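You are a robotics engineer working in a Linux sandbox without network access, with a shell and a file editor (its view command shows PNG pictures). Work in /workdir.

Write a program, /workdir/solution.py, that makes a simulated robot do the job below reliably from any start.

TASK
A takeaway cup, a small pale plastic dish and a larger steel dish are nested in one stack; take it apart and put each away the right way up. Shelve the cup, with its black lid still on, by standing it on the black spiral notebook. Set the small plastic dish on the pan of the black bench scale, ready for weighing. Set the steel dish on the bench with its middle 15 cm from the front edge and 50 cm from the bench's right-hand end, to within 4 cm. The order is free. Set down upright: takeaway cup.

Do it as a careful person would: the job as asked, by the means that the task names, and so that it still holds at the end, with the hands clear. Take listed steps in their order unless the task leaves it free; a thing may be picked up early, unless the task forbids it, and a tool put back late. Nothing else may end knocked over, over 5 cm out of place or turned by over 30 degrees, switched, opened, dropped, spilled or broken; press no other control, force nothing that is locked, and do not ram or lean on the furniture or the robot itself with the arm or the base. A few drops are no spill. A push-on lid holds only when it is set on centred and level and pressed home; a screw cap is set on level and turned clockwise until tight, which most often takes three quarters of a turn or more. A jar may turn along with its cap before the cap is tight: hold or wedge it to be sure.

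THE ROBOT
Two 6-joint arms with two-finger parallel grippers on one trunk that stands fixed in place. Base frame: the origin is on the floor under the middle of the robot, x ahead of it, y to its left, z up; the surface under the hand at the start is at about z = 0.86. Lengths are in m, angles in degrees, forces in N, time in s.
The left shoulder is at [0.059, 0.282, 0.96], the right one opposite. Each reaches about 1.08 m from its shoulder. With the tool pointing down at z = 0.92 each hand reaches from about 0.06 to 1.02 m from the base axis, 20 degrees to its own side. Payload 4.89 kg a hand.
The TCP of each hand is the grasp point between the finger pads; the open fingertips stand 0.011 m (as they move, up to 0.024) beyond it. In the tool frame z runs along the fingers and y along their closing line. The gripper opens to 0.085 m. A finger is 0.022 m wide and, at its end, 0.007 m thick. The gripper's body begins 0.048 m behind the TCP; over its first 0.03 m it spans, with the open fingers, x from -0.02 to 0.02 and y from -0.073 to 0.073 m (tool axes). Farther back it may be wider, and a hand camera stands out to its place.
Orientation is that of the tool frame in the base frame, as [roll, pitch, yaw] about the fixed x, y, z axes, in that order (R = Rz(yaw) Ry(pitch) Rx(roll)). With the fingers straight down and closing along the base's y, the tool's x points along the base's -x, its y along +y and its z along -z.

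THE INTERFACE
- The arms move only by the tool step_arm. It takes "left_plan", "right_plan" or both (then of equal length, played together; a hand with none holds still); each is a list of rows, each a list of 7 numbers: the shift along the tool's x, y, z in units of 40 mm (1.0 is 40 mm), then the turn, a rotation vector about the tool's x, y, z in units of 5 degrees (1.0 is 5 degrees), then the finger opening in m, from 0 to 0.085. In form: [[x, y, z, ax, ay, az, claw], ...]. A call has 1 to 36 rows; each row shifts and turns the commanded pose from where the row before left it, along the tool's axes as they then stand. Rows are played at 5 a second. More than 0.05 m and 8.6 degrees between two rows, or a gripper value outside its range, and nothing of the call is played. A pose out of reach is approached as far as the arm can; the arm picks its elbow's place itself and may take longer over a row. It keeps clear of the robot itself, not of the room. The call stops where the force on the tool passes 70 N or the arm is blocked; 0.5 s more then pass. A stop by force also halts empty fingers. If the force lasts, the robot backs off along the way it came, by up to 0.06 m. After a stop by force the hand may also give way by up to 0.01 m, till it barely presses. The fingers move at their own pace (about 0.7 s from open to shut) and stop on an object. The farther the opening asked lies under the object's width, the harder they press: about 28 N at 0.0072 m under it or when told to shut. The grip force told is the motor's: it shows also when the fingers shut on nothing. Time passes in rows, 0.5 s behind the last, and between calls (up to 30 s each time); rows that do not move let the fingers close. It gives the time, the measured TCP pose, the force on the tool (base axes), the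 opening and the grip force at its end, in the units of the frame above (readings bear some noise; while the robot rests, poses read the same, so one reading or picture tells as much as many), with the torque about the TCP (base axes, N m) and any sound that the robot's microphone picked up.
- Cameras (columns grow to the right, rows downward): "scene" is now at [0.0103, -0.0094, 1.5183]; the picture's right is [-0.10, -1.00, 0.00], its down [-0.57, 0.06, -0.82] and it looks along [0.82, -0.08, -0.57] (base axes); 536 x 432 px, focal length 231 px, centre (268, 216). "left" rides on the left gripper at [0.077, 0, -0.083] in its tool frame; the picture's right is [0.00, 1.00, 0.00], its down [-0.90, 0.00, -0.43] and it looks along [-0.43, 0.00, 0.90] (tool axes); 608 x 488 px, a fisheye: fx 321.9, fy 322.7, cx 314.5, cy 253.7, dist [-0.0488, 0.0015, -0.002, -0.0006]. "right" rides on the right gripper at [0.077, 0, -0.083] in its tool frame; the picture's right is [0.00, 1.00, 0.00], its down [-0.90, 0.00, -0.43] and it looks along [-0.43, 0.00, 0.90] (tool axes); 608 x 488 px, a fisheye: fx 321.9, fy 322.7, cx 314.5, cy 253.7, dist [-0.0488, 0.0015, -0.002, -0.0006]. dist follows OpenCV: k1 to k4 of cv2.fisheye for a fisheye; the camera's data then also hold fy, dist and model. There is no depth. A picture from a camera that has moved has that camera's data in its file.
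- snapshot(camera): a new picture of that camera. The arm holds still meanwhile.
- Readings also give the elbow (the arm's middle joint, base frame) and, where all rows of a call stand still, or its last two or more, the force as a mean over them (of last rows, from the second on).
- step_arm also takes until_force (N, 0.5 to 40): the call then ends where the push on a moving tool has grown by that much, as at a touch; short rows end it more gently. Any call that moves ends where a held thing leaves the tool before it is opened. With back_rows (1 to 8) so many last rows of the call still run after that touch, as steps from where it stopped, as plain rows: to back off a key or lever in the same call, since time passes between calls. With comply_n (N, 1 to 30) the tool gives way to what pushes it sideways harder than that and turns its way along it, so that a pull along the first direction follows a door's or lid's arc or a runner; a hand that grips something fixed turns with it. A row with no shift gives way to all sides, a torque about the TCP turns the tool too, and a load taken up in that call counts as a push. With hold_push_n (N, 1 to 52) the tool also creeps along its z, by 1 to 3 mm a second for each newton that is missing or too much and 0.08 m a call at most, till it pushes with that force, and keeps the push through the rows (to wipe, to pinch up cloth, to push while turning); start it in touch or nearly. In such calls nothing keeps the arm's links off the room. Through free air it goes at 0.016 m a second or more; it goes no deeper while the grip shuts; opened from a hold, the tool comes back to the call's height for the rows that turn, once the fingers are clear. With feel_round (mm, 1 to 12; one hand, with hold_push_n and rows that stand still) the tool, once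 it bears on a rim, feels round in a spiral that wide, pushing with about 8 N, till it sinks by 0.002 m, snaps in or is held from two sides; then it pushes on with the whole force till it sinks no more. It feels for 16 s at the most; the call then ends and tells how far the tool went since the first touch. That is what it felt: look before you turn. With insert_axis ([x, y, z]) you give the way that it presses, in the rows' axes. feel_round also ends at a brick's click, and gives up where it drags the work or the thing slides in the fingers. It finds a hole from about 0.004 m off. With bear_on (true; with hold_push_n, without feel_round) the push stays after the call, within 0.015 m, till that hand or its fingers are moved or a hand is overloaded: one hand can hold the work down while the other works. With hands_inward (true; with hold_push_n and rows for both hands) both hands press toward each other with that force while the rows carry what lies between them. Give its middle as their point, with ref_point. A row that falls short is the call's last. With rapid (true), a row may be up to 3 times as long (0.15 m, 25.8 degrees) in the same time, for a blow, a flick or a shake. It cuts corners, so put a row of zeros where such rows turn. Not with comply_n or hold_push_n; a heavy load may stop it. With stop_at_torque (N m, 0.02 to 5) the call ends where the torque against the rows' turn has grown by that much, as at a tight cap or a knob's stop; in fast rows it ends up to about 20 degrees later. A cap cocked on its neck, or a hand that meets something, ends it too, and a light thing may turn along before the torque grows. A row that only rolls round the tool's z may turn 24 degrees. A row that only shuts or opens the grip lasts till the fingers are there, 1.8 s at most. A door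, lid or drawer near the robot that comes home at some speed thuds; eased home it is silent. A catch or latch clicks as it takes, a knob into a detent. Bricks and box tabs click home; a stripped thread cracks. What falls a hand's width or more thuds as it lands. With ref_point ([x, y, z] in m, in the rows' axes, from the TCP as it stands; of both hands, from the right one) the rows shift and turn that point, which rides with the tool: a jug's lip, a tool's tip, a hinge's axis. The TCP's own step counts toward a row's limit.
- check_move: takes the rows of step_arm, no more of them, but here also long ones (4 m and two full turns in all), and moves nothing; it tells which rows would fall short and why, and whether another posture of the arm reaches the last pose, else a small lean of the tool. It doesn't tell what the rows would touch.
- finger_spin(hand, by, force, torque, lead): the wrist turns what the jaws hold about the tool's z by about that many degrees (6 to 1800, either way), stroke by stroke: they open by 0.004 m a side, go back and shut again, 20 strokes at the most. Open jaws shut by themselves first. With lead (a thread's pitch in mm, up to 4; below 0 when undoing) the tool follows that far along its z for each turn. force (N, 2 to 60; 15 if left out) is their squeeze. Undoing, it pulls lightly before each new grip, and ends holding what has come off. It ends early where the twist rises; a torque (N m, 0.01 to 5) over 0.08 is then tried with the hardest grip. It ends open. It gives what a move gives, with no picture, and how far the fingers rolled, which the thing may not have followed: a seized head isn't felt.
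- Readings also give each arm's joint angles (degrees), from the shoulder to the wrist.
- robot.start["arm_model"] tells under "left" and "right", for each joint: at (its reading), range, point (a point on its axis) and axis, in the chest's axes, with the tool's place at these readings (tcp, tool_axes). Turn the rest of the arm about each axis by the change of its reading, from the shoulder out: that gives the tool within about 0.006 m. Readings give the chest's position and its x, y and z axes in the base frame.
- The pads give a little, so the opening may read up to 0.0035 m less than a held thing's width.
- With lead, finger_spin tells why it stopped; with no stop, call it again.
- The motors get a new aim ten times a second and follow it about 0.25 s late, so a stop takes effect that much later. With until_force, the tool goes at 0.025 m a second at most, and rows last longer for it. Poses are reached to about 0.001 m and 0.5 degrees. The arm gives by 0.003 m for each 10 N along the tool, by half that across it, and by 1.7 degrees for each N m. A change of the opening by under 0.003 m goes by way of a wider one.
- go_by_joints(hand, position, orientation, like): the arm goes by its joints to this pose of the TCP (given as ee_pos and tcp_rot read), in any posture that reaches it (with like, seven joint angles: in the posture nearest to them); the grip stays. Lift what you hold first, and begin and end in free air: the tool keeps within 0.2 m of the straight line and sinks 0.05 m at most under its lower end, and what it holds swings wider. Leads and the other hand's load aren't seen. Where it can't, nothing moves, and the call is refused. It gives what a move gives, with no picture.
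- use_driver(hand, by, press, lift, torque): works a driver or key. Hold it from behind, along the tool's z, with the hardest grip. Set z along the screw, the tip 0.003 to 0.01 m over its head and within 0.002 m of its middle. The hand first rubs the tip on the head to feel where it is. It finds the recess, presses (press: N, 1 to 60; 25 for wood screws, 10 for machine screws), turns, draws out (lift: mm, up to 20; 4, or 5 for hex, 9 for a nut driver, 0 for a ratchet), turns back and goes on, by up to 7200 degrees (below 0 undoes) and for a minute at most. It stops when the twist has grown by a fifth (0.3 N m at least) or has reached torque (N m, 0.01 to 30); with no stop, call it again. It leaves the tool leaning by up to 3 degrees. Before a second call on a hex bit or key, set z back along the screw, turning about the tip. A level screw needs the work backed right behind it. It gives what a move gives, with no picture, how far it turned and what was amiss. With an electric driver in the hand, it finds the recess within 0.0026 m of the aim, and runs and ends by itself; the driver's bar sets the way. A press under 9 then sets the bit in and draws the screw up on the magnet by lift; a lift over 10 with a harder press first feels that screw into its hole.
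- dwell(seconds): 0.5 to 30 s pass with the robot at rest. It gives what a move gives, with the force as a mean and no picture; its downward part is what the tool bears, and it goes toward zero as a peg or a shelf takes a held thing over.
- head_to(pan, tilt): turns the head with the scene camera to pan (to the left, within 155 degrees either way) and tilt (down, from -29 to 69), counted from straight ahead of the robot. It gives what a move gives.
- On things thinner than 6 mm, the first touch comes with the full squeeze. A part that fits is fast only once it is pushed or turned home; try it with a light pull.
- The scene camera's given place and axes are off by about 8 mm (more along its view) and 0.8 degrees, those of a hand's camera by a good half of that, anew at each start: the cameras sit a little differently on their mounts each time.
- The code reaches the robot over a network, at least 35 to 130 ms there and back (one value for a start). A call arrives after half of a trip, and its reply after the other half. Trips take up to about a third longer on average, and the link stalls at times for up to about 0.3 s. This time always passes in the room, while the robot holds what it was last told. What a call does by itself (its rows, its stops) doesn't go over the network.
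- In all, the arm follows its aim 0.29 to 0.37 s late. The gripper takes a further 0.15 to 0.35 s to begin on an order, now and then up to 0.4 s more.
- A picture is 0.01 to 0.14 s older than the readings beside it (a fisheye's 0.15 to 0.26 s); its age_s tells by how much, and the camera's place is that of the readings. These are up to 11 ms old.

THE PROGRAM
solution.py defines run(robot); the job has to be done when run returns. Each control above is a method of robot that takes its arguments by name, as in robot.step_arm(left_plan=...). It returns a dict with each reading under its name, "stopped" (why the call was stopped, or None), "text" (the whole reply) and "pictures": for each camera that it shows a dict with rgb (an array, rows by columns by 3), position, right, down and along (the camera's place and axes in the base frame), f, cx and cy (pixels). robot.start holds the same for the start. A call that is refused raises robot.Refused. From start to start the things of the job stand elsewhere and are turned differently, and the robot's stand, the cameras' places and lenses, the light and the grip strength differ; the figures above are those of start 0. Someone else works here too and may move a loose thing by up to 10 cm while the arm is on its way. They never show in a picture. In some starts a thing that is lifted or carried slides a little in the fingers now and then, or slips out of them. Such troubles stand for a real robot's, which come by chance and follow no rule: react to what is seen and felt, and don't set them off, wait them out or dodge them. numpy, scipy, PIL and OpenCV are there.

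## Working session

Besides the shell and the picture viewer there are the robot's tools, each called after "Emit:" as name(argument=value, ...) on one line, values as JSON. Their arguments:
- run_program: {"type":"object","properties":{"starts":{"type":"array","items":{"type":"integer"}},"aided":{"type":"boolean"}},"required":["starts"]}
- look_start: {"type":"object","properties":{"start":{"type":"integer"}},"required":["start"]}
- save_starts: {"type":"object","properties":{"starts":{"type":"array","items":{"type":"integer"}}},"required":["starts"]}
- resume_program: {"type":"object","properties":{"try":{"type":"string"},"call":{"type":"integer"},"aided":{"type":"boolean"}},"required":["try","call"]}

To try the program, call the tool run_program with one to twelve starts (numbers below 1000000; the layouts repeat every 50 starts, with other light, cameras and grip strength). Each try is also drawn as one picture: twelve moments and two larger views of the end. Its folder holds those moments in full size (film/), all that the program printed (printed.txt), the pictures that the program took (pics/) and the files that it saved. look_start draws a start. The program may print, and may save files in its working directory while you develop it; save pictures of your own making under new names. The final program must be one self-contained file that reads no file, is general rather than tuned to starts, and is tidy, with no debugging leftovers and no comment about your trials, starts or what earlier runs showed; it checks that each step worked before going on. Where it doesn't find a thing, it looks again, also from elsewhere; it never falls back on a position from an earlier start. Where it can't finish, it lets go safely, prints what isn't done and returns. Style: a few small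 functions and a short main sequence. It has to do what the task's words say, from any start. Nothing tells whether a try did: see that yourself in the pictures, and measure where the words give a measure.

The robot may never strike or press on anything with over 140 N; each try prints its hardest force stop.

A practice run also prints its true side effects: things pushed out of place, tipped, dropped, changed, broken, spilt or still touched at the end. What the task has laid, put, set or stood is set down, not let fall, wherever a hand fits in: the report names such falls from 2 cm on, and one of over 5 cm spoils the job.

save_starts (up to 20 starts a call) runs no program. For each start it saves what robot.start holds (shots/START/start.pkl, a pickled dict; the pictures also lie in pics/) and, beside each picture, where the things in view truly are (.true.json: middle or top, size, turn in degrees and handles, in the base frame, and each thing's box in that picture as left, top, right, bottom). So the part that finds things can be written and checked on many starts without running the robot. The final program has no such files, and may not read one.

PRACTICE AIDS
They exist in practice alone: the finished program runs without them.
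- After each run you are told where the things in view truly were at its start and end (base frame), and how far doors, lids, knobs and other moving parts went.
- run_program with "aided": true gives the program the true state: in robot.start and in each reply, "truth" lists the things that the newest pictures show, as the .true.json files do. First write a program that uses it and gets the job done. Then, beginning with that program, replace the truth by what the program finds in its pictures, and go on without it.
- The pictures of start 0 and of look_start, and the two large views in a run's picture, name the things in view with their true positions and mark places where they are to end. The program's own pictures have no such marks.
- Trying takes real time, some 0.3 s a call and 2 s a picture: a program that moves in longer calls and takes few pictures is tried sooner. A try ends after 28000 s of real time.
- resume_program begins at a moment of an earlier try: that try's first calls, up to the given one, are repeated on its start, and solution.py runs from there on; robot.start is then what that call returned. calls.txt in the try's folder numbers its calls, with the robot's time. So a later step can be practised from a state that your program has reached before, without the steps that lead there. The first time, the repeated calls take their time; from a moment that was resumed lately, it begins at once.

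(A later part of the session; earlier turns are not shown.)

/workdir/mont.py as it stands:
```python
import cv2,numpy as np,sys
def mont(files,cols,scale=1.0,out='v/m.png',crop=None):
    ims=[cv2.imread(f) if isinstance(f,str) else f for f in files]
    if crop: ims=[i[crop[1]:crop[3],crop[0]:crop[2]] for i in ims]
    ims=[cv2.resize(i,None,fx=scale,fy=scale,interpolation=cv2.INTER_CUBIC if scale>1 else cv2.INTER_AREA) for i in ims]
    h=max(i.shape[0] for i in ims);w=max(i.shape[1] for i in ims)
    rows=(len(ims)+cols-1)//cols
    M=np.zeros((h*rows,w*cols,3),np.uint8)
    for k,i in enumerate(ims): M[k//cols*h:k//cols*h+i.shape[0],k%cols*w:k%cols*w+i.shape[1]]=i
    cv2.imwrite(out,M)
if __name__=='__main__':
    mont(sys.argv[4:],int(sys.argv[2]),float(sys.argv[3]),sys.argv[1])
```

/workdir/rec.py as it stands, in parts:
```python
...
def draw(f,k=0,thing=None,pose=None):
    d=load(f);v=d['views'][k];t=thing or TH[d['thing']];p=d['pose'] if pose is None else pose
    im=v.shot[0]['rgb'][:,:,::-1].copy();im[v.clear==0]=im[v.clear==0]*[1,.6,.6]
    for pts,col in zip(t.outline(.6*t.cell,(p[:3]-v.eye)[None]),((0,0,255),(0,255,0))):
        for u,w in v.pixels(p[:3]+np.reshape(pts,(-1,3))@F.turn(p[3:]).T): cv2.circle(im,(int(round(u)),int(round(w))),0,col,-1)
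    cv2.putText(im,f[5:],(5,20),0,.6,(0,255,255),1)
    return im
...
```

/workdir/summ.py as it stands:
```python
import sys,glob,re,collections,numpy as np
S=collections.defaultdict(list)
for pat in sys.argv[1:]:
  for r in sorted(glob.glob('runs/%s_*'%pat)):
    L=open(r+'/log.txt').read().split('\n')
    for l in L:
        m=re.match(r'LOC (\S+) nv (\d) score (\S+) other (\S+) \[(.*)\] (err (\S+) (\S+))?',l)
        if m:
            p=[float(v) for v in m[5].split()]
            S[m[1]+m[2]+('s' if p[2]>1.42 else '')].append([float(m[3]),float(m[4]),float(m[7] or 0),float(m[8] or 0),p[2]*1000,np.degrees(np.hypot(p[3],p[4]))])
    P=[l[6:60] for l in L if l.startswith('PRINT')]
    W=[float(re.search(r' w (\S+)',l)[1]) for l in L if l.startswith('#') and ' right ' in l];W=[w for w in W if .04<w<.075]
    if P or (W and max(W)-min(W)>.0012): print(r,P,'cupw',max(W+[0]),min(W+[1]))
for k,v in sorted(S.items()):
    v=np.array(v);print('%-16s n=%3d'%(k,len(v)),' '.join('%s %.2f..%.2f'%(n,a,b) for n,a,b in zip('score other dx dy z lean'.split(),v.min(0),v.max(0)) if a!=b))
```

Emit:
run_program(starts=[22,11,13,15,17,18,21,23,24,25])

```text
start 22: the program ran to its end; ended at 265 s after 126 calls; force stops 0; side effects: none; picture: runs/008_start22/film.png
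truly, at the start (base frame, m): takeaway cup middle [0.45, -0.12, 0.915], turned -90.0 degrees; notebook middle [0.888, -0.195, 1.392], turned 143.0 degrees; mint dish middle [0.45, -0.12, 0.885], turned -90.0 degrees; scale pan top [0.805, 0.14, 0.889], turned -90.0 degrees; steel parts dish middle [0.45, -0.12, 0.881], turned -90.0 degrees; lab bench top top [0.45, 0.35, 0.86], turned -90.0 degrees; lid middle [0.452, -0.12, 0.955], turned -90.0 degrees; tester spring contact middle [0.605, 0.345, 0.894], slid to -0.0 (shut 0.0, open 0.005); cell test button middle [0.63, 0.308, 0.891], slid to -0.0 (shut 0.0, open 0.002); cell tester middle [0.63, 0.33, 0.88], turned -90.0 degrees; rechargeable aa cell middle [0.615, 0.235, 0.867], turned -18.0 degrees; rechargeable aa cell middle [0.6, 0.2, 0.867], turned 8.0 degrees; sponge middle [0.61, -0.17, 0.876]; rechargeable aa cell middle [0.595, 0.145, 0.867], turned 40.0 degrees; rechargeable aa cell middle [0.65, 0.16, 0.867], turned -65.0 degrees; 680 ohm resistor strip middle [0.6, 0.43, 0.861], turned -73.0 degrees
truly, at the end (base frame, m): takeaway cup middle [0.886, -0.195, 1.436], turned -171.0 degrees; notebook middle [0.888, -0.195, 1.392], turned 144.0 degrees; mint dish middle [0.804, 0.141, 0.9], turned -91.0 degrees; scale pan top [0.805, 0.14, 0.889], turned -90.0 degrees; steel parts dish middle [0.449, 0.087, 0.881], turned -92.0 degrees; lab bench top top [0.45, 0.35, 0.86], turned -90.0 degrees; tester spring contact middle [0.605, 0.345, 0.894], slid to -0.0 (shut 0.0, open 0.005); 680 ohm resistor strip middle [0.6, 0.43, 0.861], turned -73.0 degrees; cell test button middle [0.63, 0.308, 0.891], slid to -0.0 (shut 0.0, open 0.002); cell tester middle [0.63, 0.33, 0.88], turned -90.0 degrees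; rechargeable aa cell middle [0.615, 0.235, 0.867], turned -18.0 degrees; insulating tape middle [0.68, 0.44, 0.869], turned -90.0 degrees; pliers middle [0.613, 0.578, 0.868], turned -80.0 degrees; rechargeable aa cell middle [0.6, 0.2, 0.867], turned 8.0 degrees; rechargeable aa cell middle [0.595, 0.145, 0.867], turned 40.0 degrees; rechargeable aa cell middle [0.65, 0.16, 0.867], turned -65.0 degrees
truly, parts that move: tester spring contact slides from 0 (shut) to 5 (open) mm: -0 at the start, -0 to -0 on the way, -0 at the end; cell test button slides from 0 (shut) to 2 (open) mm: -0 at the start, -0 to -0 on the way, -0 at the end; scale power button slides from 0 (shut) to 2 (open) mm: -0 at the start, -0 to -0 on the way, -0 at the end; fume fan switch turns from -12 (shut) to 12 (open) degrees: -12 at the start, -12 to -12 on the way, -12 at the end; third right small parts cabinet drawer slides from 0 (shut) to 125 (open) mm: 0 at the start, 0 to 0 on the way, 0 at the end; bottom right small parts cabinet drawer slides from 0 (shut) to 125 (open) mm: 0 at the start, 0 to 0 on the way, 0 at the end; second right small parts cabinet drawer slides from 0 (shut) to 125 (open) mm: 0 at the start, 0 to 0 on the way, 0 at the end; scale tare button slides from 0 (shut) to 2 (open) mm: -0 at the start, -0 to -0 on the way, -0 at the end

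start 11: the program ran to its end; ended at 257 s after 126 calls; force stops 0; side effects: none; picture: runs/008_start11/film.png
truly, at the start (base frame, m): takeaway cup middle [0.45, -0.12, 0.915], turned -90.0 degrees; notebook middle [0.833, -0.23, 1.392], turned 76.0 degrees; mint dish middle [0.45, -0.12, 0.885], turned -90.0 degrees; scale pan top [0.805, 0.14, 0.889], turned -90.0 degrees; steel parts dish middle [0.45, -0.12, 0.881], turned -90.0 degrees; lab bench top top [0.45, 0.35, 0.86], turned -90.0 degrees; lid middle [0.452, -0.12, 0.955], turned -90.0 degrees; cell test button middle [0.63, 0.308, 0.891], slid to -0.0 (shut 0.0, open 0.002); cell tester middle [0.63, 0.33, 0.88], turned -90.0 degrees; rechargeable aa cell middle [0.615, 0.235, 0.867], turned -18.0 degrees; rechargeable aa cell middle [0.6, 0.2, 0.867], turned 8.0 degrees; sponge middle [0.61, -0.17, 0.876]; rechargeable aa cell middle [0.595, 0.145, 0.867], turned 40.0 degrees; 220 ohm resistor strip middle [0.88, 0.249, 1.399], turned -90.0 degrees; rechargeable aa cell middle [0.65, 0.16, 0.867], turned -65.0 degrees; 680 ohm resistor strip middle [0.6, 0.43, 0.861], turned -73.0 degrees
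truly, at the end (base frame, m): takeaway cup middle [0.839, -0.228, 1.436], turned -172.0 degrees; notebook middle [0.833, -0.23, 1.392], turned 76.0 degrees; mint dish middle [0.805, 0.138, 0.9], turned -90.0 degrees; scale pan top [0.805, 0.14, 0.889], turned -90.0 degrees; steel parts dish middle [0.45, 0.086, 0.881], turned -92.0 degrees; lab bench top top [0.45, 0.35, 0.86], turned -90.0 degrees; tester spring contact middle [0.605, 0.345, 0.894], slid to -0.0 (shut 0.0, open 0.005); 680 ohm resistor strip middle [0.6, 0.43, 0.861], turned -73.0 degrees; cell test button middle [0.63, 0.308, 0.891], slid to -0.0 (shut 0.0, open 0.002); cell tester middle [0.63, 0.33, 0.88], turned -90.0 degrees; rechargeable aa cell middle [0.615, 0.235, 0.867], turned -18.0 degrees; insulating tape middle [0.68, 0.44, 0.869], turned -90.0 degrees; pliers middle [0.613, 0.578, 0.868], turned -80.0 degrees; rechargeable aa cell middle [0.6, 0.2, 0.867], turned 8.0 degrees; rechargeable aa cell middle [0.595, 0.145, 0.867], turned 40.0 degrees; rechargeable aa cell middle [0.65, 0.16, 0.867], turned -65.0 degrees
truly, parts that move: cell test button slides from 0 (shut) to 2 (open) mm: -0 at the start, -0 to -0 on the way, -0 at the end; scale power button slides from 0 (shut) to 2 (open) mm: -0 at the start, -0 to -0 on the way, -0 at the end; scale tare button slides from 0 (shut) to 2 (open) mm: -0 at the start, -0 to -0 on the way, -0 at the end; tester spring contact slides from 0 (shut) to 5 (open) mm: -0 at the start, -0 to -0 on the way, -0 at the end; fume fan switch turns from -12 (shut) to 12 (open) degrees: -12 at the start, -12 to -12 on the way, -12 at the end; third right small parts cabinet drawer slides from 0 (shut) to 125 (open) mm: 0 at the start, 0 to 0 on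 the way, 0 at the end; bottom right small parts cabinet drawer slides from 0 (shut) to 125 (open) mm: 0 at the start, 0 to 0 on the way, 0 at the end; second right small parts cabinet drawer slides from 0 (shut) to 125 (open) mm: 0 at the start, 0 to 0 on the way, 0 at the end

start 13: the program ran to its end; ended at 247 s after 126 calls; force stops 0; side effects: none; picture: runs/008_start13/film.png
truly, at the start (base frame, m): takeaway cup middle [0.35, -0.07, 0.915], turned -90.0 degrees; notebook middle [0.763, -0.209, 1.392], turned 77.0 degrees; mint dish middle [0.35, -0.07, 0.885], turned -90.0 degrees; scale pan top [0.705, 0.19, 0.889], turned -90.0 degrees; steel parts dish middle [0.35, -0.07, 0.881], turned -90.0 degrees; lab bench top top [0.35, 0.4, 0.86], turned -90.0 degrees; 220 ohm resistor strip middle [0.78, 0.299, 1.399], turned -90.0 degrees; bottom second small parts cabinet drawer middle [0.785, 0.299, 1.415], slid to 0.0 (shut 0.0, open 0.125); 330 ohm resistor strip middle [0.79, 0.201, 1.399], turned -85.0 degrees; bottom third small parts cabinet drawer middle [0.785, 0.202, 1.415], slid to 0.0 (shut 0.0, open 0.125); cell test button middle [0.53, 0.358, 0.891], slid to -0.0 (shut 0.0, open 0.002); flux remover bottle trigger middle [0.81, -0.199, 1.04], turned to -0.0 degrees (shut 0.0, open 20.0); rechargeable aa cell middle [0.515, 0.285, 0.867], turned -18.0 degrees; rechargeable aa cell middle [0.5, 0.25, 0.867], turned 8.0 degrees; scale power button middle [0.627, 0.22, 0.888], slid to -0.0 (shut 0.0, open 0.002); cell tester middle [0.53, 0.38, 0.88], turned -90.0 degrees
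truly, at the end (base frame, m): takeaway cup middle [0.76, -0.209, 1.436], turned -170.0 degrees; notebook middle [0.763, -0.209, 1.392], turned 77.0 degrees; mint dish middle [0.707, 0.191, 0.9], turned -93.0 degrees; scale pan top [0.705, 0.19, 0.889], turned -90.0 degrees; steel parts dish middle [0.353, 0.136, 0.881], turned -91.0 degrees; lab bench top top [0.35, 0.4, 0.86], turned -90.0 degrees; tester spring contact middle [0.505, 0.395, 0.894], slid to -0.0 (shut 0.0, open 0.005); cell test button middle [0.53, 0.358, 0.891], slid to -0.0 (shut 0.0, open 0.002); cell tester middle [0.53, 0.38, 0.88], turned -90.0 degrees; 680 ohm resistor strip middle [0.5, 0.48, 0.861], turned -73.0 degrees; rechargeable aa cell middle [0.515, 0.285, 0.867], turned -18.0 degrees; rechargeable aa cell middle [0.5, 0.25, 0.867], turned 8.0 degrees; insulating tape middle [0.58, 0.49, 0.869], turned -90.0 degrees; rechargeable aa cell middle [0.495, 0.195, 0.867], turned 40.0 degrees; charger spring contact middle [0.665, 0.38, 0.896], slid to -0.0 (shut 0.0, open 0.005); rechargeable aa cell middle [0.55, 0.21, 0.867], turned -65.0 degrees
truly, parts that move: bottom second small parts cabinet drawer slides from 0 (shut) to 125 (open) mm: 0 at the start, 0 to 0 on the way, 0 at the end; bottom third small parts cabinet drawer slides from 0 (shut) to 125 (open) mm: 0 at the start, 0 to 0 on the way, 0 at the end; cell test button slides from 0 (shut) to 2 (open) mm: -0 at the start, -0 to -0 on the way, -0 at the end; flux remover bottle trigger turns from 0 (shut) to 20 (open) degrees: -0 at the start, -0 to -0 on the way, -0 at the end; scale power button slides from 0 (shut) to 2 (open) mm: -0 at the start, -0 to -0 on the way, -0 at the end; scale tare button slides from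 0 (shut) to 2 (open) mm: -0 at the start, -0 to -0 on the way, -0 at the end; tester spring contact slides from 0 (shut) to 5 (open) mm: -0 at the start, -0 to -0 on the way, -0 at the end; charger spring contact slides from 0 (shut) to 5 (open) mm: -0 at the start, -0 to -0 on the way, -0 at the end

start 15: the program ran to its end; ended at 252 s after 126 calls; force stops 0; side effects: none; picture: runs/008_start15/film.png
truly, at the start (base frame, m): takeaway cup middle [0.45, -0.07, 0.915], turned -90.0 degrees; notebook middle [0.796, -0.195, 1.392], turned 5.0 degrees; mint dish middle [0.45, -0.07, 0.885], turned -90.0 degrees; scale pan top [0.805, 0.19, 0.889], turned -90.0 degrees; steel parts dish middle [0.45, -0.07, 0.881], turned -90.0 degrees; lab bench top top [0.45, 0.4, 0.86], turned -90.0 degrees; lid middle [0.452, -0.07, 0.955], turned -90.0 degrees; tester spring contact middle [0.605, 0.395, 0.894], slid to -0.0 (shut 0.0, open 0.005); cell test button middle [0.63, 0.358, 0.891], slid to -0.0 (shut 0.0, open 0.002); rechargeable aa cell middle [0.6, 0.25, 0.867], turned 8.0 degrees; rechargeable aa cell middle [0.615, 0.285, 0.867], turned -18.0 degrees; rechargeable aa cell middle [0.595, 0.195, 0.867], turned 40.0 degrees; cell tester middle [0.63, 0.38, 0.88], turned -90.0 degrees; rechargeable aa cell middle [0.65, 0.21, 0.867], turned -65.0 degrees; sponge middle [0.61, -0.12, 0.876]; scale power button middle [0.727, 0.22, 0.888], slid to -0.0 (shut 0.0, open 0.002)
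truly, at the end (base frame, m): takeaway cup middle [0.799, -0.195, 1.436], turned -171.0 degrees; notebook middle [0.796, -0.195, 1.392], turned 5.0 degrees; mint dish middle [0.805, 0.19, 0.9], turned -91.0 degrees; scale pan top [0.805, 0.19, 0.889], turned -90.0 degrees; steel parts dish middle [0.45, 0.136, 0.881], turned -91.0 degrees; lab bench top top [0.45, 0.4, 0.86], turned -90.0 degrees; tester spring contact middle [0.605, 0.395, 0.894], slid to -0.0 (shut 0.0, open 0.005); cell test button middle [0.63, 0.358, 0.891], slid to -0.0 (shut 0.0, open 0.002); 680 ohm resistor strip middle [0.6, 0.48, 0.861], turned -73.0 degrees; cell tester middle [0.63, 0.38, 0.88], turned -90.0 degrees; rechargeable aa cell middle [0.615, 0.285, 0.867], turned -18.0 degrees; rechargeable aa cell middle [0.6, 0.25, 0.867], turned 8.0 degrees; rechargeable aa cell middle [0.595, 0.195, 0.867], turned 40.0 degrees; insulating tape middle [0.68, 0.49, 0.869], turned -90.0 degrees; rechargeable aa cell middle [0.65, 0.21, 0.867], turned -65.0 degrees; pliers middle [0.613, 0.628, 0.868], turned -80.0 degrees
truly, parts that move: tester spring contact slides from 0 (shut) to 5 (open) mm: -0 at the start, -0 to -0 on the way, -0 at the end; cell test button slides from 0 (shut) to 2 (open) mm: -0 at the start, -0 to -0 on the way, -0 at the end; scale power button slides from 0 (shut) to 2 (open) mm: -0 at the start, -0 to -0 on the way, -0 at the end; scale tare button slides from 0 (shut) to 2 (open) mm: -0 at the start, -0 to -0 on the way, -0 at the end; third right small parts cabinet drawer slides from 0 (shut) to 125 (open) mm: 0 at the start, 0 to 0 on the way, 0 at the end; bottom right small parts cabinet drawer slides from 0 (shut) to 125 (open) mm: 0 at the start,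 0 to 0 on the way, 0 at the end; second right small parts cabinet drawer slides from 0 (shut) to 125 (open) mm: 0 at the start, 0 to 0 on the way, 0 at the end; charger spring contact slides from 0 (shut) to 5 (open) mm: -0 at the start, -0 to -0 on the way, -0 at the end

start 17: the program ran to its end; ended at 258 s after 126 calls; force stops 0; side effects: none; picture: runs/008_start17/film.png
truly, at the start (base frame, m): takeaway cup middle [0.4, -0.07, 0.915], turned -90.0 degrees; notebook middle [0.842, -0.219, 1.392], turned 97.0 degrees; mint dish middle [0.4, -0.07, 0.885], turned -90.0 degrees; scale pan top [0.755, 0.19, 0.889], turned -90.0 degrees; steel parts dish middle [0.4, -0.07, 0.881], turned -90.0 degrees; lab bench top top [0.4, 0.4, 0.86], turned -90.0 degrees; cell test button middle [0.58, 0.358, 0.891], slid to -0.0 (shut 0.0, open 0.002); tester spring contact middle [0.555, 0.395, 0.894], slid to -0.0 (shut 0.0, open 0.005); 220 ohm resistor strip middle [0.83, 0.299, 1.399], turned -90.0 degrees; lid middle [0.402, -0.07, 0.955], turned -90.0 degrees; rechargeable aa cell middle [0.55, 0.25, 0.867], turned 8.0 degrees; rechargeable aa cell middle [0.565, 0.285, 0.867], turned -18.0 degrees; bottom second small parts cabinet drawer middle [0.835, 0.299, 1.415], slid to 0.0 (shut 0.0, open 0.125); cell tester middle [0.58, 0.38, 0.88], turned -90.0 degrees; rechargeable aa cell middle [0.545, 0.195, 0.867], turned 40.0 degrees; 330 ohm resistor strip middle [0.84, 0.201, 1.399], turned -85.0 degrees
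truly, at the end (base frame, m): takeaway cup middle [0.844, -0.218, 1.436], turned -174.0 degrees; notebook middle [0.842, -0.219, 1.392], turned 97.0 degrees; mint dish middle [0.754, 0.19, 0.9], turned -91.0 degrees; scale pan top [0.755, 0.19, 0.889], turned -90.0 degrees; steel parts dish middle [0.403, 0.137, 0.881], turned -89.0 degrees; lab bench top top [0.4, 0.4, 0.86], turned -90.0 degrees; tester spring contact middle [0.555, 0.395, 0.894], slid to -0.0 (shut 0.0, open 0.005); cell test button middle [0.58, 0.358, 0.891], slid to -0.0 (shut 0.0, open 0.002); cell tester middle [0.58, 0.38, 0.88], turned -90.0 degrees; 680 ohm resistor strip middle [0.55, 0.48, 0.861], turned -73.0 degrees; rechargeable aa cell middle [0.565, 0.285, 0.867], turned -18.0 degrees; rechargeable aa cell middle [0.55, 0.25, 0.867], turned 8.0 degrees; insulating tape middle [0.63, 0.49, 0.869], turned -90.0 degrees; rechargeable aa cell middle [0.545, 0.195, 0.867], turned 40.0 degrees; rechargeable aa cell middle [0.6, 0.21, 0.867], turned -65.0 degrees; pliers middle [0.563, 0.628, 0.868], turned -80.0 degrees
truly, parts that move: cell test button slides from 0 (shut) to 2 (open) mm: -0 at the start, -0 to -0 on the way, -0 at the end; tester spring contact slides from 0 (shut) to 5 (open) mm: -0 at the start, -0 to -0 on the way, -0 at the end; bottom second small parts cabinet drawer slides from 0 (shut) to 125 (open) mm: 0 at the start, 0 to 0 on the way, 0 at the end; scale tare button slides from 0 (shut) to 2 (open) mm: -0 at the start, -0 to -0 on the way, -0 at the end; scale power button slides from 0 (shut) to 2 (open) mm: -0 at the start, -0 to -0 on the way, -0 at the end; fan rotor turns from 0 (shut) to 360 (open) degrees: 0 at the start, 0 to 0 on the way, 0 at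 the end; third right small parts cabinet drawer slides from 0 (shut) to 125 (open) mm: 0 at the start, 0 to 0 on the way, 0 at the end; bottom right small parts cabinet drawer slides from 0 (shut) to 125 (open) mm: 0 at the start, 0 to 0 on the way, 0 at the end

start 18: the program ran to its end; ended at 422 s after 226 calls; force stops 0; side effects: none; picture: runs/008_start18/film.png
truly, at the start (base frame, m): takeaway cup middle [0.4, -0.12, 0.915], turned -90.0 degrees; notebook middle [0.843, -0.263, 1.392], turned 86.0 degrees; mint dish middle [0.4, -0.12, 0.885], turned -90.0 degrees; scale pan top [0.755, 0.14, 0.889], turned -90.0 degrees; steel parts dish middle [0.4, -0.12, 0.881], turned -90.0 degrees; lab bench top top [0.4, 0.35, 0.86], turned -90.0 degrees; lid middle [0.402, -0.12, 0.955], turned -90.0 degrees; tester spring contact middle [0.555, 0.345, 0.894], slid to -0.0 (shut 0.0, open 0.005); cell test button middle [0.58, 0.308, 0.891], slid to -0.0 (shut 0.0, open 0.002); 100 ohm resistor strip middle [0.82, 0.345, 1.399], turned -95.0 degrees; 220 ohm resistor strip middle [0.83, 0.249, 1.399], turned -90.0 degrees; cell tester middle [0.58, 0.33, 0.88], turned -90.0 degrees; rechargeable aa cell middle [0.565, 0.235, 0.867], turned -18.0 degrees; bottom second small parts cabinet drawer middle [0.835, 0.249, 1.415], slid to 0.0 (shut 0.0, open 0.125); rechargeable aa cell middle [0.55, 0.2, 0.867], turned 8.0 degrees; sponge middle [0.56, -0.17, 0.876]
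truly, at the end (base frame, m): takeaway cup middle [0.847, -0.265, 1.436], turned -175.0 degrees; notebook middle [0.843, -0.263, 1.392], turned 86.0 degrees; mint dish middle [0.755, 0.14, 0.9], turned -81.0 degrees; scale pan top [0.755, 0.14, 0.889], turned -90.0 degrees; steel parts dish middle [0.405, 0.086, 0.881], turned -89.0 degrees; lab bench top top [0.4, 0.35, 0.86], turned -90.0 degrees; tester spring contact middle [0.555, 0.345, 0.894], slid to -0.0 (shut 0.0, open 0.005); 680 ohm resistor strip middle [0.55, 0.43, 0.861], turned -73.0 degrees; cell test button middle [0.58, 0.308, 0.891], slid to -0.0 (shut 0.0, open 0.002); cell tester middle [0.58, 0.33, 0.88], turned -90.0 degrees; insulating tape middle [0.63, 0.44, 0.869], turned -90.0 degrees; rechargeable aa cell middle [0.565, 0.235, 0.867], turned -18.0 degrees; pliers middle [0.563, 0.578, 0.868], turned -80.0 degrees; rechargeable aa cell middle [0.55, 0.2, 0.867], turned 8.0 degrees; rechargeable aa cell middle [0.545, 0.145, 0.867], turned 40.0 degrees; charger spring contact middle [0.715, 0.33, 0.896], slid to -0.0 (shut 0.0, open 0.005)
truly, parts that move: tester spring contact slides from 0 (shut) to 5 (open) mm: -0 at the start, -0 to -0 on the way, -0 at the end; cell test button slides from 0 (shut) to 2 (open) mm: -0 at the start, -0 to -0 on the way, -0 at the end; bottom second small parts cabinet drawer slides from 0 (shut) to 125 (open) mm: 0 at the start, 0 to 0 on the way, 0 at the end; scale power button slides from 0 (shut) to 2 (open) mm: -0 at the start, -0 to -0 on the way, -0 at the end; scale tare button slides from 0 (shut) to 2 (open) mm: -0 at the start, -0 to -0 on the way, -0 at the end; fume fan switch turns from -12 (shut) to 12 (open) degrees: -12 at the start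, -12 to -12 on the way, -12 at the end; charger spring contact slides from 0 (shut) to 5 (open) mm: -0 at the start, -0 to -0 on the way, -0 at the end; third right small parts cabinet drawer slides from 0 (shut) to 125 (open) mm: 0 at the start, 0 to 0 on the way, 0 at the end
stopped in row 10 (left hand): the held thing left the tool; the commanded pose is now the measured one
the plastic dish is not to be seen from here
the plastic dish is not where it was
the plastic dish is not to be seen from here
the plastic dish is not to be seen from here
the plastic dish is not to be seen from here
the plastic dish is not to be seen from here
the plastic dish was not found
the plastic dish is not to be seen from here
the plastic dish is not to be seen from here
the plastic dish is not to be seen from here
the plastic dish is not to be seen from here
the plastic dish was not found
the plastic dish is not to be seen from here
the plastic dish is not to be seen from here
the plastic dish is not to be seen from here
the plastic dish is not to be seen from here
the plastic dish was not found
the plastic dish is not to be seen from here
the plastic dish is not where it was
the plastic dish is not to be seen from here

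start 21: the program ran to its end; ended at 256 s after 126 calls; force stops 0; side effects: none; picture: runs/008_start21/film.png
truly, at the start (base frame, m): takeaway cup middle [0.4, -0.12, 0.915], turned -90.0 degrees; notebook middle [0.785, -0.277, 1.392], turned -90.0 degrees; mint dish middle [0.4, -0.12, 0.885], turned -90.0 degrees; scale pan top [0.755, 0.14, 0.889], turned -90.0 degrees; steel parts dish middle [0.4, -0.12, 0.881], turned -90.0 degrees; lab bench top top [0.4, 0.35, 0.86], turned -90.0 degrees; lid middle [0.402, -0.12, 0.955], turned -90.0 degrees; tester spring contact middle [0.555, 0.345, 0.894], slid to -0.0 (shut 0.0, open 0.005); cell test button middle [0.58, 0.308, 0.891], slid to -0.0 (shut 0.0, open 0.002); 100 ohm resistor strip middle [0.82, 0.345, 1.399], turned -95.0 degrees; 220 ohm resistor strip middle [0.83, 0.249, 1.399], turned -90.0 degrees; cell tester middle [0.58, 0.33, 0.88], turned -90.0 degrees; rechargeable aa cell middle [0.565, 0.235, 0.867], turned -18.0 degrees; bottom second small parts cabinet drawer middle [0.835, 0.249, 1.415], slid to 0.0 (shut 0.0, open 0.125); rechargeable aa cell middle [0.55, 0.2, 0.867], turned 8.0 degrees; sponge middle [0.56, -0.17, 0.876]
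truly, at the end (base frame, m): takeaway cup middle [0.783, -0.281, 1.436], turned -177.0 degrees; notebook middle [0.785, -0.277, 1.392], turned -90.0 degrees; mint dish middle [0.754, 0.14, 0.9], turned -92.0 degrees; scale pan top [0.755, 0.14, 0.889], turned -90.0 degrees; steel parts dish middle [0.402, 0.087, 0.881], turned -92.0 degrees; lab bench top top [0.4, 0.35, 0.86], turned -90.0 degrees; tester spring contact middle [0.555, 0.345, 0.894], slid to -0.0 (shut 0.0, open 0.005); 680 ohm resistor strip middle [0.55, 0.43, 0.861], turned -73.0 degrees; cell test button middle [0.58, 0.308, 0.891], slid to -0.0 (shut 0.0, open 0.002); cell tester middle [0.58, 0.33, 0.88], turned -90.0 degrees; insulating tape middle [0.63, 0.44, 0.869], turned -90.0 degrees; rechargeable aa cell middle [0.565, 0.235, 0.867], turned -18.0 degrees; pliers middle [0.563, 0.578, 0.868], turned -80.0 degrees; rechargeable aa cell middle [0.55, 0.2, 0.867], turned 8.0 degrees; rechargeable aa cell middle [0.545, 0.145, 0.867], turned 40.0 degrees; charger spring contact middle [0.715, 0.33, 0.896], slid to -0.0 (shut 0.0, open 0.005)
truly, parts that move: tester spring contact slides from 0 (shut) to 5 (open) mm: -0 at the start, -0 to -0 on the way, -0 at the end; cell test button slides from 0 (shut) to 2 (open) mm: -0 at the start, -0 to -0 on the way, -0 at the end; bottom second small parts cabinet drawer slides from 0 (shut) to 125 (open) mm: 0 at the start, 0 to 0 on the way, 0 at the end; scale power button slides from 0 (shut) to 2 (open) mm: -0 at the start, -0 to -0 on the way, -0 at the end; scale tare button slides from 0 (shut) to 2 (open) mm: -0 at the start, -0 to -0 on the way, -0 at the end; fume fan switch turns from -12 (shut) to 12 (open) degrees: -12 at the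 start, -12 to -12 on the way, -12 at the end; charger spring contact slides from 0 (shut) to 5 (open) mm: -0 at the start, -0 to -0 on the way, -0 at the end

start 23: the program ran to its end; ended at 324 s after 157 calls; force stops 0; side effects: none; picture: runs/008_start23/film.png
truly, at the start (base frame, m): takeaway cup middle [0.35, -0.12, 0.915], turned -90.0 degrees; notebook middle [0.791, -0.268, 1.392], turned -130.0 degrees; mint dish middle [0.35, -0.12, 0.885], turned -90.0 degrees; scale pan top [0.705, 0.14, 0.889], turned -90.0 degrees; steel parts dish middle [0.35, -0.12, 0.881], turned -90.0 degrees; lab bench top top [0.35, 0.35, 0.86], turned -90.0 degrees; 100 ohm resistor strip middle [0.77, 0.345, 1.399], turned -95.0 degrees; 220 ohm resistor strip middle [0.78, 0.249, 1.399], turned -90.0 degrees; bottom second small parts cabinet drawer middle [0.785, 0.249, 1.415], slid to 0.0 (shut 0.0, open 0.125); bottom left small parts cabinet drawer middle [0.785, 0.346, 1.415], slid to 0.0 (shut 0.0, open 0.125); cell test button middle [0.53, 0.308, 0.891], slid to -0.0 (shut 0.0, open 0.002); tester spring contact middle [0.505, 0.345, 0.894], slid to -0.0 (shut 0.0, open 0.005); 330 ohm resistor strip middle [0.79, 0.151, 1.399], turned -85.0 degrees; flux remover bottle trigger middle [0.81, -0.249, 1.04], turned to -0.0 degrees (shut 0.0, open 20.0); bottom third small parts cabinet drawer middle [0.785, 0.152, 1.415], slid to 0.0 (shut 0.0, open 0.125); lid middle [0.352, -0.12, 0.955], turned -90.0 degrees
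truly, at the end (base frame, m): takeaway cup middle [0.797, -0.266, 1.436], turned -177.0 degrees; notebook middle [0.791, -0.268, 1.392], turned -130.0 degrees; mint dish middle [0.706, 0.141, 0.9], turned -102.0 degrees; scale pan top [0.705, 0.14, 0.889], turned -90.0 degrees; steel parts dish middle [0.354, 0.086, 0.881], turned -94.0 degrees; lab bench top top [0.35, 0.35, 0.86], turned -90.0 degrees; tester spring contact middle [0.505, 0.345, 0.894], slid to -0.0 (shut 0.0, open 0.005); 680 ohm resistor strip middle [0.5, 0.43, 0.861], turned -73.0 degrees; cell test button middle [0.53, 0.308, 0.891], slid to -0.0 (shut 0.0, open 0.002); cell tester middle [0.53, 0.33, 0.88], turned -90.0 degrees; insulating tape middle [0.58, 0.44, 0.869], turned -90.0 degrees; rechargeable aa cell middle [0.515, 0.235, 0.867], turned -18.0 degrees; pliers middle [0.513, 0.578, 0.868], turned -80.0 degrees; rechargeable aa cell middle [0.5, 0.2, 0.867], turned 8.0 degrees; charger spring contact middle [0.665, 0.33, 0.896], slid to -0.0 (shut 0.0, open 0.005); fume fan switch middle [0.666, 0.47, 0.882], turned to -12.0 degrees (shut -12.0, open 12.0)
truly, parts that move: bottom second small parts cabinet drawer slides from 0 (shut) to 125 (open) mm: 0 at the start, 0 to 0 on the way, 0 at the end; bottom left small parts cabinet drawer slides from 0 (shut) to 125 (open) mm: 0 at the start, 0 to 0 on the way, 0 at the end; cell test button slides from 0 (shut) to 2 (open) mm: -0 at the start, -0 to -0 on the way, -0 at the end; tester spring contact slides from 0 (shut) to 5 (open) mm: -0 at the start, -0 to -0 on the way, -0 at the end; flux remover bottle trigger turns from 0 (shut) to 20 (open) degrees: -0 at the start, -0 to -0 on the way, -0 at the end; bottom third small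 parts cabinet drawer slides from 0 (shut) to 125 (open) mm: 0 at the start, 0 to 0 on the way, 0 at the end; scale power button slides from 0 (shut) to 2 (open) mm: -0 at the start, -0 to -0 on the way, -0 at the end; scale tare button slides from 0 (shut) to 2 (open) mm: -0 at the start, -0 to -0 on the way, -0 at the end
stopped in row 11 (left hand): the held thing left the tool; the commanded pose is now the measured one
the steel dish is not to be seen
stopped in row 11 (left hand): the held thing left the tool; the commanded pose is now the measured one

start 24: the program ran to its end; ended at 285 s after 138 calls; force stops 0; side effects: none; picture: runs/008_start24/film.png
truly, at the start (base frame, m): takeaway cup middle [0.45, -0.12, 0.915], turned -90.0 degrees; notebook middle [0.8, -0.206, 1.392], turned 170.0 degrees; mint dish middle [0.45, -0.12, 0.885], turned -90.0 degrees; scale pan top [0.805, 0.14, 0.889], turned -90.0 degrees; steel parts dish middle [0.45, -0.12, 0.881], turned -90.0 degrees; lab bench top top [0.45, 0.35, 0.86], turned -90.0 degrees; lid middle [0.452, -0.12, 0.955], turned -90.0 degrees; tester spring contact middle [0.605, 0.345, 0.894], slid to -0.0 (shut 0.0, open 0.005); cell test button middle [0.63, 0.308, 0.891], slid to -0.0 (shut 0.0, open 0.002); cell tester middle [0.63, 0.33, 0.88], turned -90.0 degrees; rechargeable aa cell middle [0.615, 0.235, 0.867], turned -18.0 degrees; rechargeable aa cell middle [0.6, 0.2, 0.867], turned 8.0 degrees; sponge middle [0.61, -0.17, 0.876]; rechargeable aa cell middle [0.595, 0.145, 0.867], turned 40.0 degrees; 100 ohm resistor strip middle [0.87, 0.345, 1.399], turned -95.0 degrees; rechargeable aa cell middle [0.65, 0.16, 0.867], turned -65.0 degrees
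truly, at the end (base frame, m): takeaway cup middle [0.801, -0.209, 1.436], turned -174.0 degrees; notebook middle [0.8, -0.206, 1.392], turned 170.0 degrees; mint dish middle [0.804, 0.142, 0.9], turned -92.0 degrees; scale pan top [0.805, 0.14, 0.889], turned -90.0 degrees; steel parts dish middle [0.452, 0.084, 0.881], turned -90.0 degrees; lab bench top top [0.45, 0.35, 0.86], turned -90.0 degrees; tester spring contact middle [0.605, 0.345, 0.894], slid to -0.0 (shut 0.0, open 0.005); 680 ohm resistor strip middle [0.6, 0.43, 0.861], turned -73.0 degrees; cell test button middle [0.63, 0.308, 0.891], slid to -0.0 (shut 0.0, open 0.002); cell tester middle [0.63, 0.33, 0.88], turned -90.0 degrees; rechargeable aa cell middle [0.615, 0.235, 0.867], turned -18.0 degrees; insulating tape middle [0.68, 0.44, 0.869], turned -90.0 degrees; pliers middle [0.613, 0.578, 0.868], turned -80.0 degrees; rechargeable aa cell middle [0.6, 0.2, 0.867], turned 8.0 degrees; rechargeable aa cell middle [0.595, 0.145, 0.867], turned 40.0 degrees; rechargeable aa cell middle [0.65, 0.16, 0.867], turned -65.0 degrees
truly, parts that move: tester spring contact slides from 0 (shut) to 5 (open) mm: -0 at the start, -0 to -0 on the way, -0 at the end; cell test button slides from 0 (shut) to 2 (open) mm: -0 at the start, -0 to -0 on the way, -0 at the end; scale power button slides from 0 (shut) to 2 (open) mm: -0 at the start, -0 to -0 on the way, -0 at the end; fume fan switch turns from -12 (shut) to 12 (open) degrees: -12 at the start, -12 to -12 on the way, -12 at the end; third right small parts cabinet drawer slides from 0 (shut) to 125 (open) mm: 0 at the start, 0 to 0 on the way, 0 at the end; bottom right small parts cabinet drawer slides from 0 (shut) to 125 (open) mm: 0 at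 the start, 0 to 0 on the way, 0 at the end; second right small parts cabinet drawer slides from 0 (shut) to 125 (open) mm: 0 at the start, 0 to 0 on the way, 0 at the end; scale tare button slides from 0 (shut) to 2 (open) mm: -0 at the start, -0 to -0 on the way, -0 at the end
stopped in row 9 (left hand): the held thing left the tool; the commanded pose is now the measured one

start 25: the program ran to its end; ended at 259 s after 126 calls; force stops 0; side effects: none; picture: runs/008_start25/film.png
truly, at the start (base frame, m): takeaway cup middle [0.35, -0.12, 0.915], turned -90.0 degrees; notebook middle [0.8, -0.204, 1.392], turned -139.0 degrees; mint dish middle [0.35, -0.12, 0.885], turned -90.0 degrees; scale pan top [0.705, 0.14, 0.889], turned -90.0 degrees; steel parts dish middle [0.35, -0.12, 0.881], turned -90.0 degrees; lab bench top top [0.35, 0.35, 0.86], turned -90.0 degrees; 100 ohm resistor strip middle [0.77, 0.345, 1.399], turned -95.0 degrees; 220 ohm resistor strip middle [0.78, 0.249, 1.399], turned -90.0 degrees; bottom second small parts cabinet drawer middle [0.785, 0.249, 1.415], slid to 0.0 (shut 0.0, open 0.125); bottom left small parts cabinet drawer middle [0.785, 0.346, 1.415], slid to 0.0 (shut 0.0, open 0.125); cell test button middle [0.53, 0.308, 0.891], slid to -0.0 (shut 0.0, open 0.002); tester spring contact middle [0.505, 0.345, 0.894], slid to -0.0 (shut 0.0, open 0.005); 330 ohm resistor strip middle [0.79, 0.151, 1.399], turned -85.0 degrees; flux remover bottle trigger middle [0.81, -0.249, 1.04], turned to -0.0 degrees (shut 0.0, open 20.0); bottom third small parts cabinet drawer middle [0.785, 0.152, 1.415], slid to 0.0 (shut 0.0, open 0.125); lid middle [0.352, -0.12, 0.955], turned -90.0 degrees
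truly, at the end (base frame, m): takeaway cup middle [0.8, -0.204, 1.436], turned -171.0 degrees; notebook middle [0.8, -0.204, 1.392], turned -139.0 degrees; mint dish middle [0.705, 0.142, 0.9], turned -91.0 degrees; scale pan top [0.705, 0.14, 0.889], turned -90.0 degrees; steel parts dish middle [0.354, 0.087, 0.881], turned -91.0 degrees; lab bench top top [0.35, 0.35, 0.86], turned -90.0 degrees; tester spring contact middle [0.505, 0.345, 0.894], slid to -0.0 (shut 0.0, open 0.005); 680 ohm resistor strip middle [0.5, 0.43, 0.861], turned -73.0 degrees; cell test button middle [0.53, 0.308, 0.891], slid to -0.0 (shut 0.0, open 0.002); cell tester middle [0.53, 0.33, 0.88], turned -90.0 degrees; insulating tape middle [0.58, 0.44, 0.869], turned -90.0 degrees; rechargeable aa cell middle [0.515, 0.235, 0.867], turned -18.0 degrees; pliers middle [0.513, 0.578, 0.868], turned -80.0 degrees; rechargeable aa cell middle [0.5, 0.2, 0.867], turned 8.0 degrees; charger spring contact middle [0.665, 0.33, 0.896], slid to -0.0 (shut 0.0, open 0.005); fume fan switch middle [0.666, 0.47, 0.882], turned to -12.0 degrees (shut -12.0, open 12.0)
truly, parts that move: bottom second small parts cabinet drawer slides from 0 (shut) to 125 (open) mm: 0 at the start, 0 to 0 on the way, 0 at the end; bottom left small parts cabinet drawer slides from 0 (shut) to 125 (open) mm: 0 at the start, 0 to 0 on the way, 0 at the end; cell test button slides from 0 (shut) to 2 (open) mm: -0 at the start, -0 to -0 on the way, -0 at the end; tester spring contact slides from 0 (shut) to 5 (open) mm: -0 at the start, -0 to -0 on the way, -0 at the end; flux remover bottle trigger turns from 0 (shut) to 20 (open) degrees: -0 at the start, -0 to -0 on the way, -0 at the end; bottom third small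 parts cabinet drawer slides from 0 (shut) to 125 (open) mm: 0 at the start, 0 to 0 on the way, 0 at the end; scale power button slides from 0 (shut) to 2 (open) mm: -0 at the start, -0 to -0 on the way, -0 at the end; scale tare button slides from 0 (shut) to 2 (open) mm: -0 at the start, -0 to -0 on the way, -0 at the end
```

```bash
cd /workdir; python summ.py 008 | cut -c1-200; grep -B7 -A3 "PRINT stopped" runs/008_start18/log.txt | cut -c1-150;  grep "LOC plastic" runs/008_start18/log.txt | cut -c17-130; grep -B3 "PRINT" runs/008_start23/log.txt runs/008_start24/log.txt -h| cut -c1-140
cat > t9.py <<'EOF'
from rec import *
fs=sorted(glob.glob('runs/008_start18/loc*plastic.pkl'))
mont([draw(f) for f in (fs[2],fs[3],fs[4],fs[-3])]+[draw(fs[2],1),draw(sorted(glob.glob('runs/008_start23/loc*steel.pkl'))[1])],3,.85,'v/a.png')
EOF
python t9.py
```

```text
runs/008_start18 ['stopped in row 10 (left hand): the held thing left the', 'the plastic dish is not to be seen from here', 'the plastic dish is not where it was', 'the plastic dish is not to be seen 
runs/008_start23 ['stopped in row 11 (left hand): the held thing left the', 'the steel dish is not to be seen', 'stopped in row 11 (left hand): the held thing left the'] cupw 0.0643 0.0597
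runs/008_start24 ['stopped in row 9 (left hand): the held thing left the '] cupw 0.0656 0.0618
bench_corner5    n= 10 score 0.87..0.98 other 0.00..0.61
cup1             n= 10 score 0.74..0.84 other 0.00..0.61 z 949.70..950.90
cup2             n= 10 score 0.66..0.80 other 0.37..0.40 z 949.00..951.80
cup2s            n= 20 score 0.44..0.58 other 0.25..0.37 z 1469.40..1471.30
cup5             n= 10 score 0.61..0.81 other 0.23..0.29 z 949.70..951.80
notebook1        n= 10 score 0.76..1.00 other 0.00..0.73
notebook2        n= 30 score 0.53..1.00 other 0.00..0.65
plastic_dish1    n= 13 score 0.67..0.98 other 0.37..0.73 z 895.00..923.70 lean 0.29..11.01
plastic_dish2    n= 47 score 0.18..0.97 other 0.16..0.39 z 883.70..923.00 lean 0.29..21.71
scale1           n= 10 score 0.78..0.81 other 0.44..0.46
scale2           n= 35 score 0.83..0.97 other 0.00..0.45
scale5           n= 10 score 0.73..0.86 other 0.00..0.31
steel_dish1      n= 14 score 0.06..0.72 other 0.00..0.51 z 897.90..904.00 lean 0.39..11.01
steel_dish2      n= 34 score 0.68..0.83 z 901.10..903.80 lean 0.13..2.27
LOC plastic_dish nv 1 score 0.96 other 0.62 [ 0.4002 -0.1188  0.895  -0.0262  0.0185  0.    ]  0.1s
#63 left n 9 U t 135.6 [0.4002, -0.0736, 0.9073] [-179.6, -0.2, -179.8] F [-0.3, -0.1, 0.6] w 0.0157 0.0 q [42.3, 20.8, 0.0, 101.2, 122.2, 89.6, 42.5]
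#64 left n 5  t 137.9 [0.4001, -0.0736, 0.9062] [-179.7, -0.2, -179.8] F [-1.1, 0.1, 0.5] w 0.0053 38.2 q [42.4, 20.9, 0.0, 101.3, 122.3, 89.6, 42.5] 
#65 left n 6  t 139.8 [0.3991, -0.0732, 0.9494] [-179.7, -0.2, -179.8] F [0.1, -0.2, -0.7] w 0.0053 37.8 q [42.4, 17.9, 0.0, 98.3, 116.3, 89.6, 42.5] 
#66 left n 13  t 142.2 [0.3994, 0.1263, 0.9498] [-179.7, -0.1, -179.9] F [-0.7, -0.2, -0.1] w 0.0 32.4 q [23.3, -1.8, 0.0, 121.3, 119.5, 89.7, 23.4] s
#67 left n 5  t 144.3 [0.3989, 0.126, 0.9499] [-179.6, -0.1, -179.9] F [0.5, -0.8, 0.1] w 0.0161 0.1 q [23.3, -1.9, 0.0, 121.3, 119.5, 89.6, 23.4] 
#68 left n 6  t 146.2 [0.4001, 0.1261, 0.9904] [-179.6, -0.1, -179.9] F [-0.9, -0.3, -0.4] w 0.0161 0.0 q [23.3, -4.5, 0.0, 117.2, 112.8, 89.6, 23.4] 
PRINT stopped in row 10 (left hand): the held thing left the tool; the commanded pose is now the measured one
#69 left n 17  t 150.3 [0.7843, 0.1098, 1.0153] [-179.6, -0.1, -179.9] F [0.3, 0.0, 0.0] w 0.0848 0.0 q [13.3, 42.1, 0.0, 50.6, 92.6, 89.6, 13.4] 
#71 left n 7  t 152.5 [0.7841, 0.1703, 1.0162] [179.9, -0.1, -179.9] F [-0.1, -1.1, -0.2] w 0.0848 0.0 q [9.0, 38.4, 0.0, 56.6, 94.9, 90.1, 9.1] 
LOC scale nv 2 score 0.97 other 0.45 [ 0.7545  0.1399  0.889   0.      0.     -0.0018]  0.3s
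 nv 2 score 0.97 other 0.18 [ 0.3998 -0.12    0.8952  0.0099 -0.      0.    ]  0.4s
 nv 1 score 0.96 other 0.62 [ 0.4002 -0.1188  0.895  -0.0262  0.0185  0.    ]  0.1s
 nv 2 score 0.18 other 0.17 [ 0.496  -0.0458  0.9199  0.1394 -0.0008  0.    ]  0.4s
 nv 2 score 0.77 other 0.25 [ 0.3988 -0.0525  0.9225  0.0054 -0.0087  0.    ]  0.9s
 nv 1 score 0.67 other 0.48 [ 0.4022 -0.046   0.9084  0.1326 -0.139   0.    ]  0.1s
 nv 2 score 0.23 other 0.22 [ 0.4118 -0.05    0.8993 -0.1359 -0.0697  0.    ]  0.3s
 nv 2 score 0.26 other 0.19 [ 0.5737 -0.1653  0.8858 -0.0861 -0.1214  0.    ]  0.9s
 nv 2 score 0.20 other 0.17 [0.533  0.1948 0.8842 0.0557 0.1304 0.    ]  1.0s
 nv 2 score 0.31 other 0.18 [ 0.4104 -0.1457  0.9092  0.275   0.0649  0.    ]  1.0s
 nv 2 score 0.23 other 0.22 [ 0.4174 -0.1391  0.9016  0.0448  0.0773  0.    ]  0.4s
 nv 2 score 0.25 other 0.19 [ 0.5639 -0.1641  0.891  -0.1034 -0.0477  0.    ]  0.9s
 nv 2 score 0.20 other 0.18 [0.5311 0.1934 0.8842 0.0571 0.0664 0.    ]  1.2s
 nv 2 score 0.18 other 0.17 [ 0.5532 -0.1712  0.8875 -0.1118 -0.0547  0.    ]  1.2s
 nv 2 score 0.29 other 0.23 [ 0.4136 -0.1252  0.8848  0.056   0.2201  0.    ]  0.5s
 nv 2 score 0.23 other 0.19 [ 0.5628 -0.1623  0.8921 -0.0851 -0.0619  0.    ]  1.2s
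 nv 2 score 0.20 other 0.17 [0.5337 0.1962 0.8837 0.0591 0.1298 0.    ]  1.2s
 nv 2 score 0.25 other 0.19 [ 0.4184 -0.1397  0.9013  0.0296  0.1466  0.    ]  1.3s
 nv 2 score 0.33 other 0.22 [ 0.4234 -0.1362  0.9145  0.2238  0.3058  0.    ]  0.5s
 nv 2 score 0.78 other 0.28 [ 0.3989 -0.0527  0.923   0.0115 -0.0084  0.    ]  1.2s
 nv 1 score 0.68 other 0.37 [ 0.4031 -0.0461  0.9088  0.1373 -0.106   0.    ]  0.1s
 nv 2 score 0.24 other 0.23 [ 0.418  -0.1396  0.9005  0.0392  0.0776  0.    ]  0.5s
 nv 2 score 0.76 other 0.25 [ 0.3991 -0.0525  0.9229  0.0129 -0.0037  0.    ]  1.1s
 nv 1 score 0.89 other 0.55 [ 0.3986 -0.0528  0.9237  0.0098  0.006   0.    ]  0.1s
 nv 2 score 0.95 other 0.21 [ 0.7551  0.1401  0.9097 -0.0208 -0.01    0.    ]  0.5s
#92 left n 11  t 198.0 [0.3498, 0.1581, 0.9235] [-159.2, 0.3, 179.9] F [0.1, -0.6, 0.9] w 0.0 15.5 q [8.0, -14.8, 0.0, 140.2, 128.6, 69.5, 8
#93 left n 5  t 200.2 [0.3498, 0.1581, 0.9235] [-159.2, 0.3, 179.9] F [-0.4, 0.3, -0.5] w 0.0246 0.0 q [8.0, -14.8, 0.0, 140.2, 128.6, 69.5,
#94 left n 6  t 202.2 [0.3492, 0.1717, 0.9602] [-159.2, 0.2, 179.9] F [0.6, -0.2, 0.3] w 0.0246 0.1 q [5.5, -20.3, 0.0, 137.0, 118.9, 69.4, 
PRINT stopped in row 11 (left hand): the held thing left the tool; the commanded pose is now the measured one
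--
LOC steel_dish nv 2 score 0.72 other 0.00 [ 0.3491 -0.0286  0.9038  0.0191  0.0048  0.    ]  0.5s
#99 left n 13  t 211.1 [0.3525, -0.1182, 0.9444] [160.1, 0.1, -179.9] F [0.5, -0.3, 0.4] w 0.0248 0.0 q [53.5, 29.2, 0.0, 80.3, 93.3, 101.7,
LOC steel_dish nv 1 score 0.06 other 0.04 [ 0.3609 -0.0074  0.904  -0.0655 -0.1807  0.    ]  0.1s
PRINT the steel dish is not to be seen
--
#110 left n 11  t 228.7 [0.3176, 0.1555, 0.923] [-159.3, 0.1, -180.0] F [-0.3, -1.3, -0.5] w 0.0003 16.6 q [9.5, -19.7, 0.0, 143.3, 127.2, 6
#111 left n 5  t 231.1 [0.3176, 0.1554, 0.9231] [-159.3, 0.1, -180.0] F [-1.2, 0.8, 0.2] w 0.0247 0.1 q [9.5, -19.7, 0.0, 143.3, 127.2, 69.7
#112 left n 6  t 233.1 [0.3183, 0.17, 0.9616] [-159.3, 0.1, -180.0] F [-0.3, 0.2, 0.2] w 0.0247 0.1 q [6.6, -25.5, 0.0, 139.6, 116.7, 69.5, 
PRINT stopped in row 11 (left hand): the held thing left the tool; the commanded pose is now the measured one
--
#92 left n 11  t 194.6 [0.4533, 0.1299, 0.9258] [-159.4, 0.2, 180.0] F [-0.2, 0.1, 0.6] w 0.0 14.9 q [10.0, 1.6, 0.0, 126.0, 131.5, 69.8, 10
#93 left n 5  t 196.8 [0.4534, 0.129, 0.9256] [-159.4, 0.2, 180.0] F [0.2, 0.4, -0.1] w 0.0249 0.0 q [10.0, 1.7, 0.0, 126.0, 131.6, 69.7, 10
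#94 left n 6  t 198.8 [0.4529, 0.1427, 0.9636] [-159.4, 0.2, 180.0] F [0.1, 0.4, -0.5] w 0.0249 0.0 q [8.2, -2.9, 0.0, 123.6, 123.9, 69.6, 8
PRINT stopped in row 9 (left hand): the held thing left the tool; the commanded pose is now the measured one
```

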